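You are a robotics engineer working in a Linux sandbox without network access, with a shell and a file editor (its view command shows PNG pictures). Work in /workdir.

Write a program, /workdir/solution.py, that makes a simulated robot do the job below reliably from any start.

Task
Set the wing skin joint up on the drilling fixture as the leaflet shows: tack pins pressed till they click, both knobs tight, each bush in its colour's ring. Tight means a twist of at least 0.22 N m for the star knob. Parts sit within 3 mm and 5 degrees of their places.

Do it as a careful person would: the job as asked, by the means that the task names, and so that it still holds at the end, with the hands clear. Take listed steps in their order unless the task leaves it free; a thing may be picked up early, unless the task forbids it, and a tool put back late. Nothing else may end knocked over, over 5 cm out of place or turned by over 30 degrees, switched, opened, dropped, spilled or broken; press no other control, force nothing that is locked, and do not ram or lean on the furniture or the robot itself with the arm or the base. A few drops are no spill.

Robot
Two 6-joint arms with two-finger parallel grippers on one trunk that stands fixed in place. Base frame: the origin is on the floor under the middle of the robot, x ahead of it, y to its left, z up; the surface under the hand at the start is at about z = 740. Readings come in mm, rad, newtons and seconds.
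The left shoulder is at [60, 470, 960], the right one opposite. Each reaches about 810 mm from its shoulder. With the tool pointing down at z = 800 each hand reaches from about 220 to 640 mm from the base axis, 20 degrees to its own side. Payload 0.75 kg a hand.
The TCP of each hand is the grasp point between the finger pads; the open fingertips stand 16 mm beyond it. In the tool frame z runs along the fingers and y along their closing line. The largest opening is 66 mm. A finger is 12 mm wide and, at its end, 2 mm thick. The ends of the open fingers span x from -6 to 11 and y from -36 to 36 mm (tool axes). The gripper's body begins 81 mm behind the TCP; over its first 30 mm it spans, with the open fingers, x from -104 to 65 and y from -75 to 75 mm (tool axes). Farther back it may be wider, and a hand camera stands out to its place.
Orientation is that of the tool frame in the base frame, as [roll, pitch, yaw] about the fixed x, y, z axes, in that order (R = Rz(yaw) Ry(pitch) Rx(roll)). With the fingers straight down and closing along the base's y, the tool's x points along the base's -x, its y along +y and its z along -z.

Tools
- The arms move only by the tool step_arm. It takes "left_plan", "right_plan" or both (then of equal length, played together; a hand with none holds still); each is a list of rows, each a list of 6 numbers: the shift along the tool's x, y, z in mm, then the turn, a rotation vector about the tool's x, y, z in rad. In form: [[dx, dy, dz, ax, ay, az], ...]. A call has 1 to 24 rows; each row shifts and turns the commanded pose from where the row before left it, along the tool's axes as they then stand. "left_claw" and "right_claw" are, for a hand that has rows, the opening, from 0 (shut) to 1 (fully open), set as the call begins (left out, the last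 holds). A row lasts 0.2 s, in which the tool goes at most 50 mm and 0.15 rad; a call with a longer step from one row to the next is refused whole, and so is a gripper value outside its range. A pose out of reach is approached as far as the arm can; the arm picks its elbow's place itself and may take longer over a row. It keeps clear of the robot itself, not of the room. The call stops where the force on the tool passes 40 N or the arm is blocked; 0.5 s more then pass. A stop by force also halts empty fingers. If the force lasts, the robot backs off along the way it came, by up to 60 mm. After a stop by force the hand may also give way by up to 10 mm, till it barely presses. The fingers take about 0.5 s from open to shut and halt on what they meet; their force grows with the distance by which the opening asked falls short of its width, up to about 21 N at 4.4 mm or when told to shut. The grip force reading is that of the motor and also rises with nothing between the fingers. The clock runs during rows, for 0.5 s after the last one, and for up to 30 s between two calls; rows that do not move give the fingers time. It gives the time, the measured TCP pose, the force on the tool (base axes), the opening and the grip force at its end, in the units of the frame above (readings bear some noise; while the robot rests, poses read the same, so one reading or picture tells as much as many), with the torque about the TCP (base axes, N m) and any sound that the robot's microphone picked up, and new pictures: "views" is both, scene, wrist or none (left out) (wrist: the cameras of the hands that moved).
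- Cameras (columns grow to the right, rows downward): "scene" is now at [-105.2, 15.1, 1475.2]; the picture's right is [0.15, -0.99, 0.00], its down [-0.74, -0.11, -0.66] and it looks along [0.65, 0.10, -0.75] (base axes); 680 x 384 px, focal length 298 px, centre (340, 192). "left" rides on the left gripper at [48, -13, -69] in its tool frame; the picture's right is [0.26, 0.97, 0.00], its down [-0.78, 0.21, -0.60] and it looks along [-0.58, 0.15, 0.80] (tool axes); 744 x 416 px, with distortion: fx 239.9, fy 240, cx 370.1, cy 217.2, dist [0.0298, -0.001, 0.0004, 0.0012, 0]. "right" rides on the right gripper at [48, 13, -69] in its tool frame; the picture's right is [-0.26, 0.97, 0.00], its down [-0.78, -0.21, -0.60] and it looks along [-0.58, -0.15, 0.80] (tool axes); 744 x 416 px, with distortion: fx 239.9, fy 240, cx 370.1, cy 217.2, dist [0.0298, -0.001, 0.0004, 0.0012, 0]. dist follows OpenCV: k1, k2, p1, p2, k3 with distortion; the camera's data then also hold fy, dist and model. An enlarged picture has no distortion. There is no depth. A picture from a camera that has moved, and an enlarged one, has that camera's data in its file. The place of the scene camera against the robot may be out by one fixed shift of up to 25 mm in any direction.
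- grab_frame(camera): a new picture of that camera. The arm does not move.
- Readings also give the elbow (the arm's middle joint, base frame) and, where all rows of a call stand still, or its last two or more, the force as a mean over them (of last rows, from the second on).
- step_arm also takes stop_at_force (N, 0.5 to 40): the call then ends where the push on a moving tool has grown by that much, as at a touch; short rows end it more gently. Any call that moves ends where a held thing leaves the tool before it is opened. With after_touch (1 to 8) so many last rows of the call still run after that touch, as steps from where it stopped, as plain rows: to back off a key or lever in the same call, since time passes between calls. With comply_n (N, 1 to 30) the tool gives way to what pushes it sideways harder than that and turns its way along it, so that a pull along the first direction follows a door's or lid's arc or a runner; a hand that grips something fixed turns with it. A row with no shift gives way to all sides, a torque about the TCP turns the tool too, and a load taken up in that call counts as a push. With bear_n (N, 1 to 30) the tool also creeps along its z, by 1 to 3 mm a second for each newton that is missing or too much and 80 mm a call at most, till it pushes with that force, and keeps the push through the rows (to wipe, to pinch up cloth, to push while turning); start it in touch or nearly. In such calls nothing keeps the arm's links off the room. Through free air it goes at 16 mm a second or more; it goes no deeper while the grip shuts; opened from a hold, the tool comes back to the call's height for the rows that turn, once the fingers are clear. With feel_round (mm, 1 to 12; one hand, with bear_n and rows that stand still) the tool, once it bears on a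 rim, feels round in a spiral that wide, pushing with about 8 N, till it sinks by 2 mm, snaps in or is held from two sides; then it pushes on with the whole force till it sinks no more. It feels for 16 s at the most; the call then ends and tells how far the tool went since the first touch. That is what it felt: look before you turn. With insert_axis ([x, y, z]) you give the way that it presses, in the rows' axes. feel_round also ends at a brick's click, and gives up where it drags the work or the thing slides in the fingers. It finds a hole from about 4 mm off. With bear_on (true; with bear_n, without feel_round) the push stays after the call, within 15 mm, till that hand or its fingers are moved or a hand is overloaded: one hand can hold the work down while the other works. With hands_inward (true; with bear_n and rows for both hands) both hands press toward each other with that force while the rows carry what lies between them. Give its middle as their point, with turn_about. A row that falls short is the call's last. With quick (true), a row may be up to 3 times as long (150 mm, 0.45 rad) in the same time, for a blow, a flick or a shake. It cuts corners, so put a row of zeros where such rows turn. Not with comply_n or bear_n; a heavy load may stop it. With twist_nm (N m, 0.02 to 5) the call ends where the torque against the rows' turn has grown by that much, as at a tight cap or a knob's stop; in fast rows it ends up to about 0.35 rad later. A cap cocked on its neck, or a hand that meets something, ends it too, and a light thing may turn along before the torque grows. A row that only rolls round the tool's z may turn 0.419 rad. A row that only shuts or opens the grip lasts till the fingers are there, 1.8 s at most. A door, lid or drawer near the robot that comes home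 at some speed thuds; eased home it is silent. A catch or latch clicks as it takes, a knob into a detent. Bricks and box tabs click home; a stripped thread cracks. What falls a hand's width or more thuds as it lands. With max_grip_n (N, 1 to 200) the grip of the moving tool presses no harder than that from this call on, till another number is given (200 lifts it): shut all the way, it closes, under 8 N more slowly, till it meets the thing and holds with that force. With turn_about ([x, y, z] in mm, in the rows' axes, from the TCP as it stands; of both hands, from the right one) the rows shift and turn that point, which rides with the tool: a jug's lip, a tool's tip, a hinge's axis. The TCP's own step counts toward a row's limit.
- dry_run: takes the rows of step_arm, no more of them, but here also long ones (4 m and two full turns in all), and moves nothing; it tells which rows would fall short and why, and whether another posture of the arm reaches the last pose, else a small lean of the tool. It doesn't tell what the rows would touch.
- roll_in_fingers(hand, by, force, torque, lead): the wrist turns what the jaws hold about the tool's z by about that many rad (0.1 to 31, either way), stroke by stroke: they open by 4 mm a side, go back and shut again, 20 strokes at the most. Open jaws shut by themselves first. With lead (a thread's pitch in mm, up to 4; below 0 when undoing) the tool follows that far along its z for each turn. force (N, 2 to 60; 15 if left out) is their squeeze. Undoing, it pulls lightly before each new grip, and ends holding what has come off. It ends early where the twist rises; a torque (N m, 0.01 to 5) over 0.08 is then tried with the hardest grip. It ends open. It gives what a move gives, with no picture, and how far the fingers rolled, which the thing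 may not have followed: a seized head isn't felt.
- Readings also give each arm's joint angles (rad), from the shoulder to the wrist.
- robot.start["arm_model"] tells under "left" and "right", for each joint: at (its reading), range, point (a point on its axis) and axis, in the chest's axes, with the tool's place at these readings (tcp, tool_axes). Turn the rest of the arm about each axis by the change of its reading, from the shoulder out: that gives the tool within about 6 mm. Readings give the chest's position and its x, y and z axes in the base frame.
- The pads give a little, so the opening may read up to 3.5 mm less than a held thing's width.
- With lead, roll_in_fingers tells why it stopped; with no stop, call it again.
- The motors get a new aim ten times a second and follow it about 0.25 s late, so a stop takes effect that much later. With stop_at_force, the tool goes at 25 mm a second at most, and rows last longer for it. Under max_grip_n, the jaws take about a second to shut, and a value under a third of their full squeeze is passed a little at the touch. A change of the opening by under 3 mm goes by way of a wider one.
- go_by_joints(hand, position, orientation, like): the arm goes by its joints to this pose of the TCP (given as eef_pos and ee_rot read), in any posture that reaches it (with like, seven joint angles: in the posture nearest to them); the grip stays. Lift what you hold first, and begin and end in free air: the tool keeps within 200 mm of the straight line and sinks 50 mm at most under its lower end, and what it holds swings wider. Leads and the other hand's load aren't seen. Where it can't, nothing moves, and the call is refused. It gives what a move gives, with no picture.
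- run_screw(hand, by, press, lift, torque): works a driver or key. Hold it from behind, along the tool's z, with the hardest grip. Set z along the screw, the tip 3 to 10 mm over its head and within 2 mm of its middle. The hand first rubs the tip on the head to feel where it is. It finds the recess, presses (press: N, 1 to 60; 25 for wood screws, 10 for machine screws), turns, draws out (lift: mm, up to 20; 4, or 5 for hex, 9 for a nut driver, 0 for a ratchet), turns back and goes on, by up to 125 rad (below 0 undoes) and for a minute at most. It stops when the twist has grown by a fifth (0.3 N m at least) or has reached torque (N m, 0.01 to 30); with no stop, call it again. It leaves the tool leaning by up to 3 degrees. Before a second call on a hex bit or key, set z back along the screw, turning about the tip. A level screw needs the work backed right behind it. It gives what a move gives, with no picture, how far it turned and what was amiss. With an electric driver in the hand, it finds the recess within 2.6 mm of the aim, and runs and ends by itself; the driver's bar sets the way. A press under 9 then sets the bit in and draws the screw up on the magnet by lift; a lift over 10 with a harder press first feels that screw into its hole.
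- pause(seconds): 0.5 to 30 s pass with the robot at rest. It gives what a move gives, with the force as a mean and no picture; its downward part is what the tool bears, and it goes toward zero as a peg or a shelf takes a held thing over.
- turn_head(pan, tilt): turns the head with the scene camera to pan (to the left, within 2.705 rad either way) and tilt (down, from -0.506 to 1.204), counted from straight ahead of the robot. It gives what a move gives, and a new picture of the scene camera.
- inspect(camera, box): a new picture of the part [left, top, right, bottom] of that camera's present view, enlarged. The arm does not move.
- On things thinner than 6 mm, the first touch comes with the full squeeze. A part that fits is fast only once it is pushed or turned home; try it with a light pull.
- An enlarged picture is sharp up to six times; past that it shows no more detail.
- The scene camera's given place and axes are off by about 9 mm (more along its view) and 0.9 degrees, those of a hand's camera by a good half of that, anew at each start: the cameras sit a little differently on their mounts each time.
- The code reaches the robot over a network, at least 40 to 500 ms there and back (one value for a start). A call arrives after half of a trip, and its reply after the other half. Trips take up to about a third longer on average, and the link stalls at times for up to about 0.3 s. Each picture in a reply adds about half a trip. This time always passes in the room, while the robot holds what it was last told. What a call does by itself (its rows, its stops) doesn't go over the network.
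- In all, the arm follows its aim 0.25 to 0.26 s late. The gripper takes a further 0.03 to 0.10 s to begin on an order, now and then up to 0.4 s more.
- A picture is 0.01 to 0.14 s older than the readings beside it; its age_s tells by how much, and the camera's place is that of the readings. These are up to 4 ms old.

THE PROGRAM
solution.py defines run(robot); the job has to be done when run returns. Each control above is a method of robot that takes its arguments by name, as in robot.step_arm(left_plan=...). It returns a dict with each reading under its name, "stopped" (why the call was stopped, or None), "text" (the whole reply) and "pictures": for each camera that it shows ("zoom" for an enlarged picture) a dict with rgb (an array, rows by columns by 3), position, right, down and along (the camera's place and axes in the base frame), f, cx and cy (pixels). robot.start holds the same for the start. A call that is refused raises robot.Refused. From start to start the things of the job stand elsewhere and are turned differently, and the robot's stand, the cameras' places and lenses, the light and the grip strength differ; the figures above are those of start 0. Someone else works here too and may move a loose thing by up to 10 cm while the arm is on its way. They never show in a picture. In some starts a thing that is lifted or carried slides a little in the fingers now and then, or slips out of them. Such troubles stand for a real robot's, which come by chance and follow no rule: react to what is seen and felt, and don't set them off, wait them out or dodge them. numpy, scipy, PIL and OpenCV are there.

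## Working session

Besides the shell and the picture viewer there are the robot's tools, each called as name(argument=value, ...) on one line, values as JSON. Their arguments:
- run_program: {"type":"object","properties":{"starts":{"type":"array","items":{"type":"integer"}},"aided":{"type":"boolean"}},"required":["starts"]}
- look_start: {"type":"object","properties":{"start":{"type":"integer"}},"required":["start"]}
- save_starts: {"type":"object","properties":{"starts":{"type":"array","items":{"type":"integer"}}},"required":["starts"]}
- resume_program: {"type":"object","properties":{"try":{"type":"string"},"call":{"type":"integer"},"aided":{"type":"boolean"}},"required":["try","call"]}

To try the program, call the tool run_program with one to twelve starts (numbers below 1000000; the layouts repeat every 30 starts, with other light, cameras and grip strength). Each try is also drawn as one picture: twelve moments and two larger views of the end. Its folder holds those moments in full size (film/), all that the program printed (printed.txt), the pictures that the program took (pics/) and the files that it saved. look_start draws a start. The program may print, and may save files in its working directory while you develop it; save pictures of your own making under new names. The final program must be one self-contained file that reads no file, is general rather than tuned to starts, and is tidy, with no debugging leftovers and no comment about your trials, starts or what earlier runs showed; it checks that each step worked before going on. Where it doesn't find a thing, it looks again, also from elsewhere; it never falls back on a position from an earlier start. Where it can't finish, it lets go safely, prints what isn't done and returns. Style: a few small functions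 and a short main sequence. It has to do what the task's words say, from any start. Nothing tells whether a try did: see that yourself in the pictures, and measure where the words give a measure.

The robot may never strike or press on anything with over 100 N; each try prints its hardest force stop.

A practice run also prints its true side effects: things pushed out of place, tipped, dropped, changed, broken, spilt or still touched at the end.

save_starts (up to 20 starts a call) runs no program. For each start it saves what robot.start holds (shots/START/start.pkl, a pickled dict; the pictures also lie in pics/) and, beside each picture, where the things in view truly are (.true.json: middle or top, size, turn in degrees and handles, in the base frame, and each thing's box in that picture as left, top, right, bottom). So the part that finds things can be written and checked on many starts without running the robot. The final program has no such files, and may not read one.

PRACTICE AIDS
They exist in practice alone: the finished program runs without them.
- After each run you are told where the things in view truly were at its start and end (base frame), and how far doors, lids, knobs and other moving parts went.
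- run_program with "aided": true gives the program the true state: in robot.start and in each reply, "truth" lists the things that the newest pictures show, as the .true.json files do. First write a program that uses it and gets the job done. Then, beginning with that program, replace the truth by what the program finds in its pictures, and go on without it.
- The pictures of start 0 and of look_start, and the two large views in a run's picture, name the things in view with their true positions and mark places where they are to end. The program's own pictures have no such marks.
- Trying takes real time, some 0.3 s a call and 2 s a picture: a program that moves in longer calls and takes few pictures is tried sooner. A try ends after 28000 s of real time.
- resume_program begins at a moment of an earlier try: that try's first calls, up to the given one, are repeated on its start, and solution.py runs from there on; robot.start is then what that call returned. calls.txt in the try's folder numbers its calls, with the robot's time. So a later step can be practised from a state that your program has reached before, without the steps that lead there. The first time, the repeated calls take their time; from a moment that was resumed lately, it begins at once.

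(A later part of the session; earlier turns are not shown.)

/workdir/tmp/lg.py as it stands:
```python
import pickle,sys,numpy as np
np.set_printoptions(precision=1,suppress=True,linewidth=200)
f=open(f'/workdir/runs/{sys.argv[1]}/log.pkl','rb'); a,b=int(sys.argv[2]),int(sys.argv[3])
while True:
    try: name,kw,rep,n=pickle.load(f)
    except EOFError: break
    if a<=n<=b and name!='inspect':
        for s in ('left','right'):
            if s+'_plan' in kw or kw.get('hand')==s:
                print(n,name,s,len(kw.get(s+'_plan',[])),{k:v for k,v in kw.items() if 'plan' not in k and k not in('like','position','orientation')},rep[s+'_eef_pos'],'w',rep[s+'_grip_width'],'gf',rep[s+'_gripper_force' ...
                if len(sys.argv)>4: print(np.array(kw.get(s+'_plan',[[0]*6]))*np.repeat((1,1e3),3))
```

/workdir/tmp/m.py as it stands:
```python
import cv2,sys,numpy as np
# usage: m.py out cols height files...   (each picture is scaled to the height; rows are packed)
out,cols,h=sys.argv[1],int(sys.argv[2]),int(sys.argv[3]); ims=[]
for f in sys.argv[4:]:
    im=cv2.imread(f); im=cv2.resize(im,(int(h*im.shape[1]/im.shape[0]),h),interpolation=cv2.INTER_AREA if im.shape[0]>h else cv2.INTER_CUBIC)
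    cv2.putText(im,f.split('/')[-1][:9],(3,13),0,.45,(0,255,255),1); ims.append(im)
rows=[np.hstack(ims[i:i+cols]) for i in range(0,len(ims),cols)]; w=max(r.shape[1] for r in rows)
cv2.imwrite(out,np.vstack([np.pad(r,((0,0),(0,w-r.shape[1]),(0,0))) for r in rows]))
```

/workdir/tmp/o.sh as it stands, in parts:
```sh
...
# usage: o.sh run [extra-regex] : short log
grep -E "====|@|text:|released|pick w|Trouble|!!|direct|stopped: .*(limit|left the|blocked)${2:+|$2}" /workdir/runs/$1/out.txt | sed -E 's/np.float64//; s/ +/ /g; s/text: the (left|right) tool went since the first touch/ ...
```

```bash
cd /workdir; grep -E "====|@|!!|text:|anchor" runs/027_start3/out.txt | sed -n '/==== jig .* 800/,$p' | sed -E 's/np.float64//g; s/ +/ /g' | cut -c1-125 | head -48; for s in 0 1 4; do echo "-- $s";  grep -E "@ (felt|pushed|final|knob)|!!|tighten" runs/027_start$s/out.txt | sed -E 's/np.float64//g; s/ +/ /g' | awk '/felt/{n++} n>=2' | cut -c1-100 | head -22; done
```

```text
 208 532 381 ==== jig [327. 1. 740.] -> [492. 41. 800.] cost 1.8 ('left', (25.0), 66.0)
 232 613 431 text: the left tool went since the first touch: [-0.7, 1.7, -7.1]
 233 614 432 anchor [ 0. -0.1 -0.1] F [-0.7, 0.5, 0.5] -> [3.7, -4.0, 5.0]
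 235 614 435 @ felt s 0.9 l [-0.4 -0.4] z [23.6 22.9] roll -0.34 0.00 F [-4. -3.7 5. ]
 243 628 452 @ pushed 0 s -0.5 l [0.2 0.3] z [0.5 0.2] roll -0.00 0.00 F [ 0. -2.9 13.3]
 248 636 463 ==== knob [ 491. -482. 740.] -> [ 492. -114. 819.] cost 0.4 ('right', (10.0), 49)
 268 692 501 @ pushed 0 s 1.2 l [0.3 0.3] z [-1.3 -1.3] roll 0.02 -0.01 F [ 0.5 0.9 12.8]
 272 698 506 ==== tighten lean 0.0
 276 707 513 @ knob [-0.2 -0.4 7.4] ((0.6943521594684385), 209) hand [-4.6 3.7 40. ]
 282 728 523 @ stroke 36.9 w 37.1 j6 1.71 M [0.02, 0.05, 0.11] F [4.7 5.2 1.4] off [-1.6 2.2 -6.4]
 286 747 535 @ stroke 37.3 w 37.3 j6 1.70 M [-0.13, 0.17, 0.15] F [-5.6 -3.2 -0.8] off [-1.8 2.9 -7.2]
 290 765 546 @ stroke 36.9 w 35.8 j6 1.71 M [0.13, -0.19, 0.19] F [-12.1 -8.1 0.1] off [-2.7 4.5 -7.4]
 294 773 554 @ knob [ 0.1 -0.3 6.4] ((0.7236363636363636), 199) hand [ 0.1 -2.2 11.4]
 296 785 561 @ stroke 35.9 w 35.9 j6 1.71 M [0.11, -0.18, 0.17] F [-5.7 -3.4 -0.2] off [-1.3 2.3 -8.2]
 300 804 573 @ stroke 35.9 w 36.1 j6 1.71 M [0.12, -0.13, 0.14] F [-10.6 -7.3 -0.4] off [-1.7 2.5 -8.4]
 304 822 582 @ stroke 36.1 w 36.1 j6 1.71 M [0.07, 0.09, 0.14] F [3.5 3. 1.6] off [-1.4 2.2 -6.9]
 308 830 589 @ knob [ 0. -0.4 4.6] ((0.730909090909091), 201) hand [-2.6 -3.6 10.4]
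 310 843 596 @ stroke 36.2 w 35.8 j6 1.71 M [0.04, -0.11, 0.19] F [-2.2 -1.4 -0.1] off [-1.8 2.7 -9.8]
 314 862 606 @ stroke 36.1 w 36.2 j6 1.71 M [0.08, -0.06, 0.17] F [-6.5 -4.1 0.3] off [-1.8 2.9 -9.9]
 318 880 616 @ stroke 36.7 w 36.7 j6 1.71 M [0.13, 0.0, 0.14] F [ 7.1 5.8 -0.4] off [-1.3 1.8 -9.2]
 322 888 622 @ knob [ 0.2 -0.3 2.5] ((0.7857142857142857), 231) hand [-2. -2.8 12. ]
 324 901 633 @ stroke 36.4 w 36.4 j6 1.71 M [0.14, -0.17, 0.19] F [-12. -8.6 0.4] off [-1.8 2.8 -9.2]
 328 920 649 @ stroke 36.9 w 36.4 j6 1.71 M [-0.03, 0.22, 0.13] F [ 0. 0.9 -0.2] off [ -2.3 3.6 -10.9]
 332 938 663 @ stroke 36.8 w 36.6 j6 1.70 M [0.0, 0.17, 0.18] F [ 6.6 6.5 -0.2] off [ -1.8 2.9 -11.2]
 336 946 671 @ knob [ 0.2 -0.3 0.7] ((0.759581881533101), 218) hand [-1.8 -2.8 13.9]
 338 959 682 @ stroke 36.7 w 36.8 j6 1.70 M [0.02, 0.21, 0.14] F [1.5 2.6 0.9] off [ -1.3 2.5 -10.3]
 343 975 695 anchor [0. 0. 0.] F [6.9, 5.7, 2.4] -> [2.3, 1.9, 3.4]
 343 975 695 @ stroke 36.7 w 35.2 j6 -0.36 M [-0.03, 0.1, 0.17] F [2.3 1.9 3.4] off [ -4. -6.2 -11.8]
 346 986 709 anchor [0. 0. 0.1] F [5.2, 4.0, 1.5] -> [-6.9, -4.8, 2.1]
 346 986 709 @ final w 34.5 j6 0.05 M [0.16, -0.03, 0.12] F [-6.9 -4.8 2.1] off [ -7.4 -4.9 -11.4]
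 350 994 716 @ knob [-0. -0.3 -0.1] ((0.693950177935943), 195) hand [-6.7 -8.6 12.4]
 352 999 719 ==== knob [393. 489. 740.] -> [492. 196. 819.] cost 0.3 ('left', (1.0), 49)
 365 1035 740 anchor [-0.5 0.2 -0.1] F [9.6, 0.4, -1.3] -> [0.6, 0.1, -1.1]
 365 1035 740 !! the left arm stopped: stopped in row 12 (left hand): the held thing left the tool; the commanded pose is now
 373 1048 755 ==== knob [397. 481. 740.] -> [492. 196. 819.] cost 0.3 ('left', (1.0), 49)
 376 1061 762 !! the knob is not where it was
 384 1076 774 ==== knob [396. 481. 740.] -> [492. 196. 819.] cost 0.3 ('left', (1.0), 49)
 387 1087 780 !! the knob is not where it was
 395 1102 792 ==== knob [396. 481. 740.] -> [492. 196. 819.] cost 0.3 ('left', (1.0), 49)
 398 1114 798 !! the knob is not where it was
-- 0
 196 500 363 @ felt s -0.3 l [-0.5 0.1] z [23.1 23.2] roll -0.33 -0.00 F [-0.2 -1.3 4.3]
 203 511 373 @ pushed 0 s 0.4 l [1.1 0.1] z [12.1 0.2] roll -0.01 0.04 F [-8. 9. 12.2]
 207 518 385 @ pushed 9 s -0.5 l [0.8 1.3] z [0. 0.1] roll -0.00 -0.00 F [ 8.4 -9.9 7.7]
 229 569 421 @ pushed 0 s 0.5 l [-1.8 -1.8] z [-1.5 -1.5] roll 0.01 -0.02 F [ 2.6 -2.5 14.4]
 233 574 425 ==== tighten lean 0.0
 237 585 433 @ knob [0.4 0.1 7. ] ((0.601063829787234), 226) hand [-1.1 -0.4 39. ]
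 254 646 473 @ knob [ 0.4 -0. 5.5] ((0.7380952380952381), 217) hand [-1.4 -3.2 14.2]
 268 702 510 @ knob [ 0.4 -0.2 3.7] ((0.7259786476868327), 204) hand [-2.9 -2.6 12.1]
 282 758 549 @ knob [ 0.6 -0.3 1.8] ((0.7079037800687286), 206) hand [-2.8 -3. 15.1]
 296 814 599 @ knob [ 0.7 -0.4 0. ] ((0.7016949152542373), 207) hand [-2. -2.8 16. ]
 302 833 617 @ final w 34.3 j6 0.07 M [0.1, -0.17, 0.13] F [-8.8 -5.7 1.3] off [-7.5 -5.8 -8.6]
 306 840 624 @ knob [ 0.7 -0.3 -0.1] ((0.7076923076923077), 184) hand [-4.8 -9. 14.6]
 329 897 667 @ pushed 0 s 0.6 l [-0.2 -0.2] z [9.3 9.3] roll -0.00 0.21 F [ 1.9 0.9 11.5]
 331 916 679 @ pushed 9 s -1.2 l [1. 1.] z [-2.6 -2.6] roll -0.00 0.24 F [ 2.3 -0.8 2.7]
 335 921 684 ==== tighten lean 0.0
 339 929 691 @ knob [0.4 0.5 6.5] ((0.6084788029925187), 244) hand [-0.3 -1.1 43.8]
 356 991 730 @ knob [0.5 0.4 5.4] ((0.7234726688102894), 225) hand [-3.3 -1.3 12.4]
 370 1050 770 @ knob [0.5 0.5 3.5] ((0.6678082191780822), 195) hand [-4.8 -0.3 13.6]
 384 1111 811 @ knob [0.5 0.7 1.5] ((0.676056338028169), 192) hand [-4. -1.4 14.9]
 398 1170 863 @ knob [ 0.4 0.8 -0.5] ((0.696113074204947), 197) hand [-4.6 -2. 18. ]
 404 1186 880 @ final w 34.7 j6 0.29 M [-0.04, 0.15, 0.02] F [1.9 0.3 3.9] off [-5.7 6.5 -8.2]
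 408 1194 886 @ knob [ 0.3 0.8 -1.2] ((0.6900369003690037), 187) hand [-7.8 6.2 15.7]
-- 1
 204 499 366 @ felt s -0.8 l [ 0.1 -0.6] z [23.7 22.8] roll -0.34 0.00 F [3.2 1.8 0.9]
 211 509 377 @ pushed 0 s -0.1 l [-0.1 0.8] z [ 0.5 11.8] roll -0.01 -0.04 F [ 3.3 1.9 14.3]
 215 516 387 @ pushed 9 s -0.5 l [0.7 0.5] z [ 0.3 -0.1] roll -0.01 0.00 F [ -8.6 -11.8 8.6]
 239 575 426 @ pushed 0 s 0.6 l [-0.4 -0.4] z [-0.1 -0.1] roll 0.00 0.00 F [-8.7 -0.4 14.8]
 243 580 431 ==== tighten lean 0.0
 247 590 438 @ knob [0.1 0.2 7.2] ((0.6647230320699709), 228) hand [ 0.1 -2.3 36.9]
 264 650 476 @ knob [0.4 0.1 5.5] ((0.7464788732394366), 212) hand [ 0.2 -1.5 15.3]
 278 704 510 @ knob [ 0.4 -0.1 3.8] ((0.7087719298245614), 202) hand [-1.8 -2.2 13.6]
 292 756 546 @ knob [ 0.4 -0.3 1.9] ((0.7397260273972602), 216) hand [-0.5 -1.8 14.5]
 306 812 595 @ knob [ 0.3 -0.4 0.1] ((0.7535211267605634), 214) hand [-1.9 -1.6 15.5]
 311 832 613 @ final w 35.4 j6 -0.61 M [-0.06, 0.04, 0.61] F [0.6 0. 2.3] off [ 0.1 0.1 -10. ]
 315 839 619 @ knob [ 0.3 -0.3 -0. ] ((0.7421602787456446), 213) hand [ 0.1 0.2 12.7]
 321 849 630 @ final w 35.9 j6 -1.54 M [0.02, 0.15, 0.1] F [-0.6 1. 2.3] off [ -1.3 1.8 -12.9]
 325 856 636 @ knob [ 0.3 -0.1 -0.1] ((0.708029197080292), 194) hand [-1.9 -1. 8.6]
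 347 911 672 @ pushed 0 s -0.0 l [1.2 1.2] z [-0.8 -0.8] roll -0.01 0.00 F [-3.5 -0.2 16.5]
 351 915 676 ==== tighten lean 0.0
 355 926 684 @ knob [ 0.2 -0.1 6.9] ((0.8037735849056604), 213) hand [-2.4 -0.9 43.6]
 372 985 721 @ knob [-0. -0. 5.6] ((0.8318965517241379), 193) hand [-2. 0. 12.3]
 386 1043 758 @ knob [0.3 0.2 3.4] ((0.7705627705627706), 178) hand [-2.2 -0.4 14.2]
 400 1098 794 @ knob [0.2 0.3 1.4] ((0.759656652360515), 177) hand [-2.5 -0.7 15.9]
 414 1153 840 @ knob [ 0.1 0.5 -0.6] ((0.7892376681614349), 176) hand [-2.6 -0.5 17.5]
 419 1175 864 @ final w 29.8 j6 -0.16 M [0.15, -0.12, 0.34] F [-3.4 2.9 9.7] off [-13.2 6.5 -8.6]
-- 4
 209 532 375 @ felt s -0.7 l [-0.3 -0.7] z [23.1 22.9] roll -0.32 0.00 F [ 0.9 -0.1 1.1]
 217 546 390 @ pushed 0 s -0.6 l [ 0.2 -0.1] z [ 0.3 -0.1] roll -0.00 0.00 F [ 3.2 1.7 13.9]
 241 611 433 @ pushed 0 s -0.2 l [-0.4 -0.4] z [-0.5 -0.5] roll 0.00 0.00 F [ 1.4 -1.9 16. ]
 245 616 438 ==== tighten lean 0.0
 249 624 444 @ knob [-0.3 -0.2 7.2] ((0.8385826771653543), 213) hand [-4.8 0.9 41.3]
 266 694 489 @ knob [ 0.1 -0.6 5.5] ((0.7983539094650206), 194) hand [-2.9 -3.2 10.5]
 280 756 528 @ knob [ 0.1 -0.8 3.7] ((0.8166666666666667), 196) hand [-1.9 -3.3 11.7]
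 294 816 571 @ knob [ 0.1 -0.9 1.7] ((0.8252032520325203), 203) hand [-3. -4.7 13.3]
 308 876 621 @ knob [ 0.2 -1. -0.2] ((0.8347107438016529), 202) hand [-1. -1.9 18.2]
 318 914 653 @ final w 24.6 j6 -0.65 M [-0.13, 0.1, -0.1] F [5.4 5.5 3.9] off [ -5.7 -17.1 -9.8]
 322 921 659 @ knob [ 0. -0.7 -0.3] ((0.8045977011494253), 210) hand [ -5.6 -20.5 11.9]
 343 979 695 @ pushed 0 s 0.3 l [0.9 0.9] z [-1. -1.] roll -0.02 0.01 F [-0.1 1.6 17.9]
 347 984 700 ==== tighten lean 0.0
 351 993 707 @ knob [-0.3 0.4 7.3] ((0.7340425531914894), 276) hand [ 0.1 -1. 44. ]
 367 1053 745 @ knob [-0.2 0.6 5.2] ((0.7536764705882353), 205) hand [-2.7 -0. 14.5]
 381 1112 781 @ knob [-0.2 0.6 3.4] ((0.7572463768115942), 209) hand [-4.4 0.4 15.5]
 395 1172 821 @ knob [-0.1 0.5 1.4] ((0.693950177935943), 195) hand [-3.4 -1.1 16.8]
 409 1232 874 @ knob [-0.1 0.5 -0.6] ((0.7205387205387206), 214) hand [-3.4 -0.5 19.5]
 415 1252 893 @ final w 31.5 j6 0.02 M [-0.07, -0.03, 0.1] F [-0.5 1.4 3.1] off [-10.1 7.1 -8.2]
 419 1259 900 @ knob [-0. 0.7 -0.7] ((0.7269372693726938), 197) hand [-12.5 5.6 17.3]
```

```bash
cd /workdir && python tmp/lg.py 027_start3 360 365 | cut -c1-130; python tmp/lg.py 026_start2 224 228| cut -c1-130; grep -h -A14 "==== knob" runs/027_start*/out.txt | grep "pick w"; python tmp/lg.py 027_start1 306 322 | cut -c1-150; python tmp/m.py tmp/a.jpg 2 300 runs/027_start3/dbg/0376.jpg runs/027_start3/dbg/035[5-9].jpg
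```

```text
360 step_arm left 6 {} [402.7, 487.2, 767.6] w 49.1 gf 0.0 F [-1.3, 0.8, 3.6] M [0.0, 0.11, -0.04]
361 step_arm left 4 {'max_grip_n': 200, 'left_claw': 0.0} [402.7, 486.8, 767.0] w 36.6 gf 22.3 F [-5.4, 0.8, 3.8] M [-0.04, -0.1, 
362 step_arm left 6 {} [404.3, 486.6, 789.3] w 36.6 gf 22.5 F [-2.3, -0.4, -7.7] M [0.02, -0.11, 0.03]
363 step_arm left 6 {} [405.7, 486.6, 796.6] w 36.6 gf 21.7 F [-1.2, -0.8, -7.4] M [0.01, -0.11, 0.04]
364 step_arm left 24 {} [409.3, 480.3, 896.3] w 0.5 gf 13.2 F [9.6, 0.4, -1.3] M [-0.03, 0.08, -0.04]
365 go_by_joints left 0 {'hand': 'left'} [408.8, 480.5, 896.2] w 0.5 gf 13.6 F [0.6, 0.1, -1.1] M [-0.01, -0.08, 0.09]
224 step_arm right 6 {} [343.4, -482.2, 766.8] w 48.9 gf 0.0 F [0.4, -0.5, 4.0] M [-0.02, 0.1, 0.05]
225 step_arm right 4 {'max_grip_n': 200, 'right_claw': 0.0} [343.5, -482.3, 766.6] w 36.6 gf 20.3 F [1.3, -0.1, 6.3] M [0.04, 0.13
226 step_arm right 6 {} [348.7, -482.5, 791.6] w 36.6 gf 20.4 F [1.2, 0.5, -6.4] M [-0.03, -0.08, 0.11]
227 step_arm right 6 {} [348.7, -482.4, 795.4] w 36.6 gf 19.7 F [-2.1, -0.3, -5.3] M [-0.05, -0.05, 0.06]
228 step_arm right 24 {} [348.1, -482.3, 887.1] w 0.0 gf 15.8 F [-2.2, 0.1, 3.0] M [-0.02, 0.08, 0.0]
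 219    546   404 pick width 36.7 miss [ 0.231  0.501  0.828 -0.002  0.001  0.007]
 318    874   643 pick width 36.5 miss [ 1.044  0.594 -0.873 -0.007  0.006 -0.001]
 229    552   409 pick width 36.5 miss [ 1.087  0.243  0.057  0.    -0.    -0.028]
 337    887   652 pick width 36.7 miss [ 1.074  1.254  0.735  0.001  0.002 -0.054]
 258    668   480 pick width 36.5 miss [ 0.283  0.82   2.484 -0.009 -0.008  0.023]
 361   1027   734 pick width 36.6 miss [ 2.586  0.275  1.45  -0.001  0.005 -0.017]
 231    584   412 pick width 36.5 miss [ 0.55   0.643 -0.203 -0.006 -0.002 -0.026]
 333    954   676 pick width 36.2 miss [ 0.767 -0.073 -0.072 -0.004  0.01   0.03 ]
307 step_arm right 7 {'max_grip_n': 8, 'right_claw': 0.0} [500.0, -118.0, 839.2] w 36.1 gf 6.6 F [-11.5, -7.7, -1.7] M [0.2, -0.13, 0.0]
308 step_arm right 23 {'twist_nm': 0.15} [500.3, -116.4, 839.1] w 36.6 gf 7.9 F [4.9, 4.7, 1.6] M [0.01, 0.17, -0.31]
309 go_by_joints right 0 {'hand': 'right'} [500.4, -116.4, 839.1] w 36.5 gf 8.0 F [-2.5, -0.7, 2.7] M [0.04, 0.16, 0.09]
310 step_arm right 4 {'max_grip_n': 200, 'right_claw': 0.0} [500.4, -116.4, 839.1] w 36.4 gf 21.0 F [-0.7, 0.5, 2.2] M [0.03, 0.18, 0.11]
311 step_arm right 23 {'twist_nm': 0.35} [500.9, -117.7, 838.2] w 35.4 gf 19.4 F [0.6, 0.0, 2.3] M [-0.06, 0.04, 0.61]
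312 step_arm right 4 {'max_grip_n': 200, 'right_claw': 0.8787878787878788} [501.3, -117.7, 838.0] w 58.7 gf 0.1 F [-0.3, -0.1, 0.9] M [-0.12, 0.06, 0.
313 step_arm right 23 {} [500.8, -118.6, 835.9] w 58.7 gf 0.2 F [1.4, 1.9, 0.7] M [0.01, -0.09, -0.1]
316 step_arm right 7 {'max_grip_n': 8, 'right_claw': 0.0} [501.0, -118.4, 835.5] w 36.9 gf 6.6 F [4.6, 5.6, 1.3] M [-0.18, 0.09, 0.02]
317 step_arm right 23 {'twist_nm': 0.15} [499.2, -116.6, 835.5] w 36.5 gf 7.7 F [4.6, 4.9, 1.1] M [-0.12, 0.1, -0.24]
318 go_by_joints right 0 {'hand': 'right'} [499.2, -116.6, 835.5] w 36.4 gf 6.7 F [1.1, 1.1, 2.5] M [0.02, 0.1, 0.09]
319 step_arm right 4 {'max_grip_n': 200, 'right_claw': 0.0} [499.2, -116.6, 835.5] w 36.0 gf 21.0 F [0.2, 0.8, 3.6] M [0.02, 0.16, 0.06]
320 step_arm right 23 {'twist_nm': 0.35} [499.1, -116.4, 835.4] w 35.9 gf 21.4 F [4.5, 4.7, 1.9] M [-0.05, 0.18, -0.35]
321 go_by_joints right 0 {'hand': 'right'} [499.1, -116.4, 835.5] w 35.9 gf 21.5 F [-0.6, 1.0, 2.3] M [0.02, 0.15, 0.1]
322 step_arm right 4 {'max_grip_n': 200, 'right_claw': 0.8787878787878788} [499.8, -117.2, 835.0] w 57.7 gf 0.0 F [2.2, 2.1, 1.9] M [-0.02, 0.09, 0.09
```

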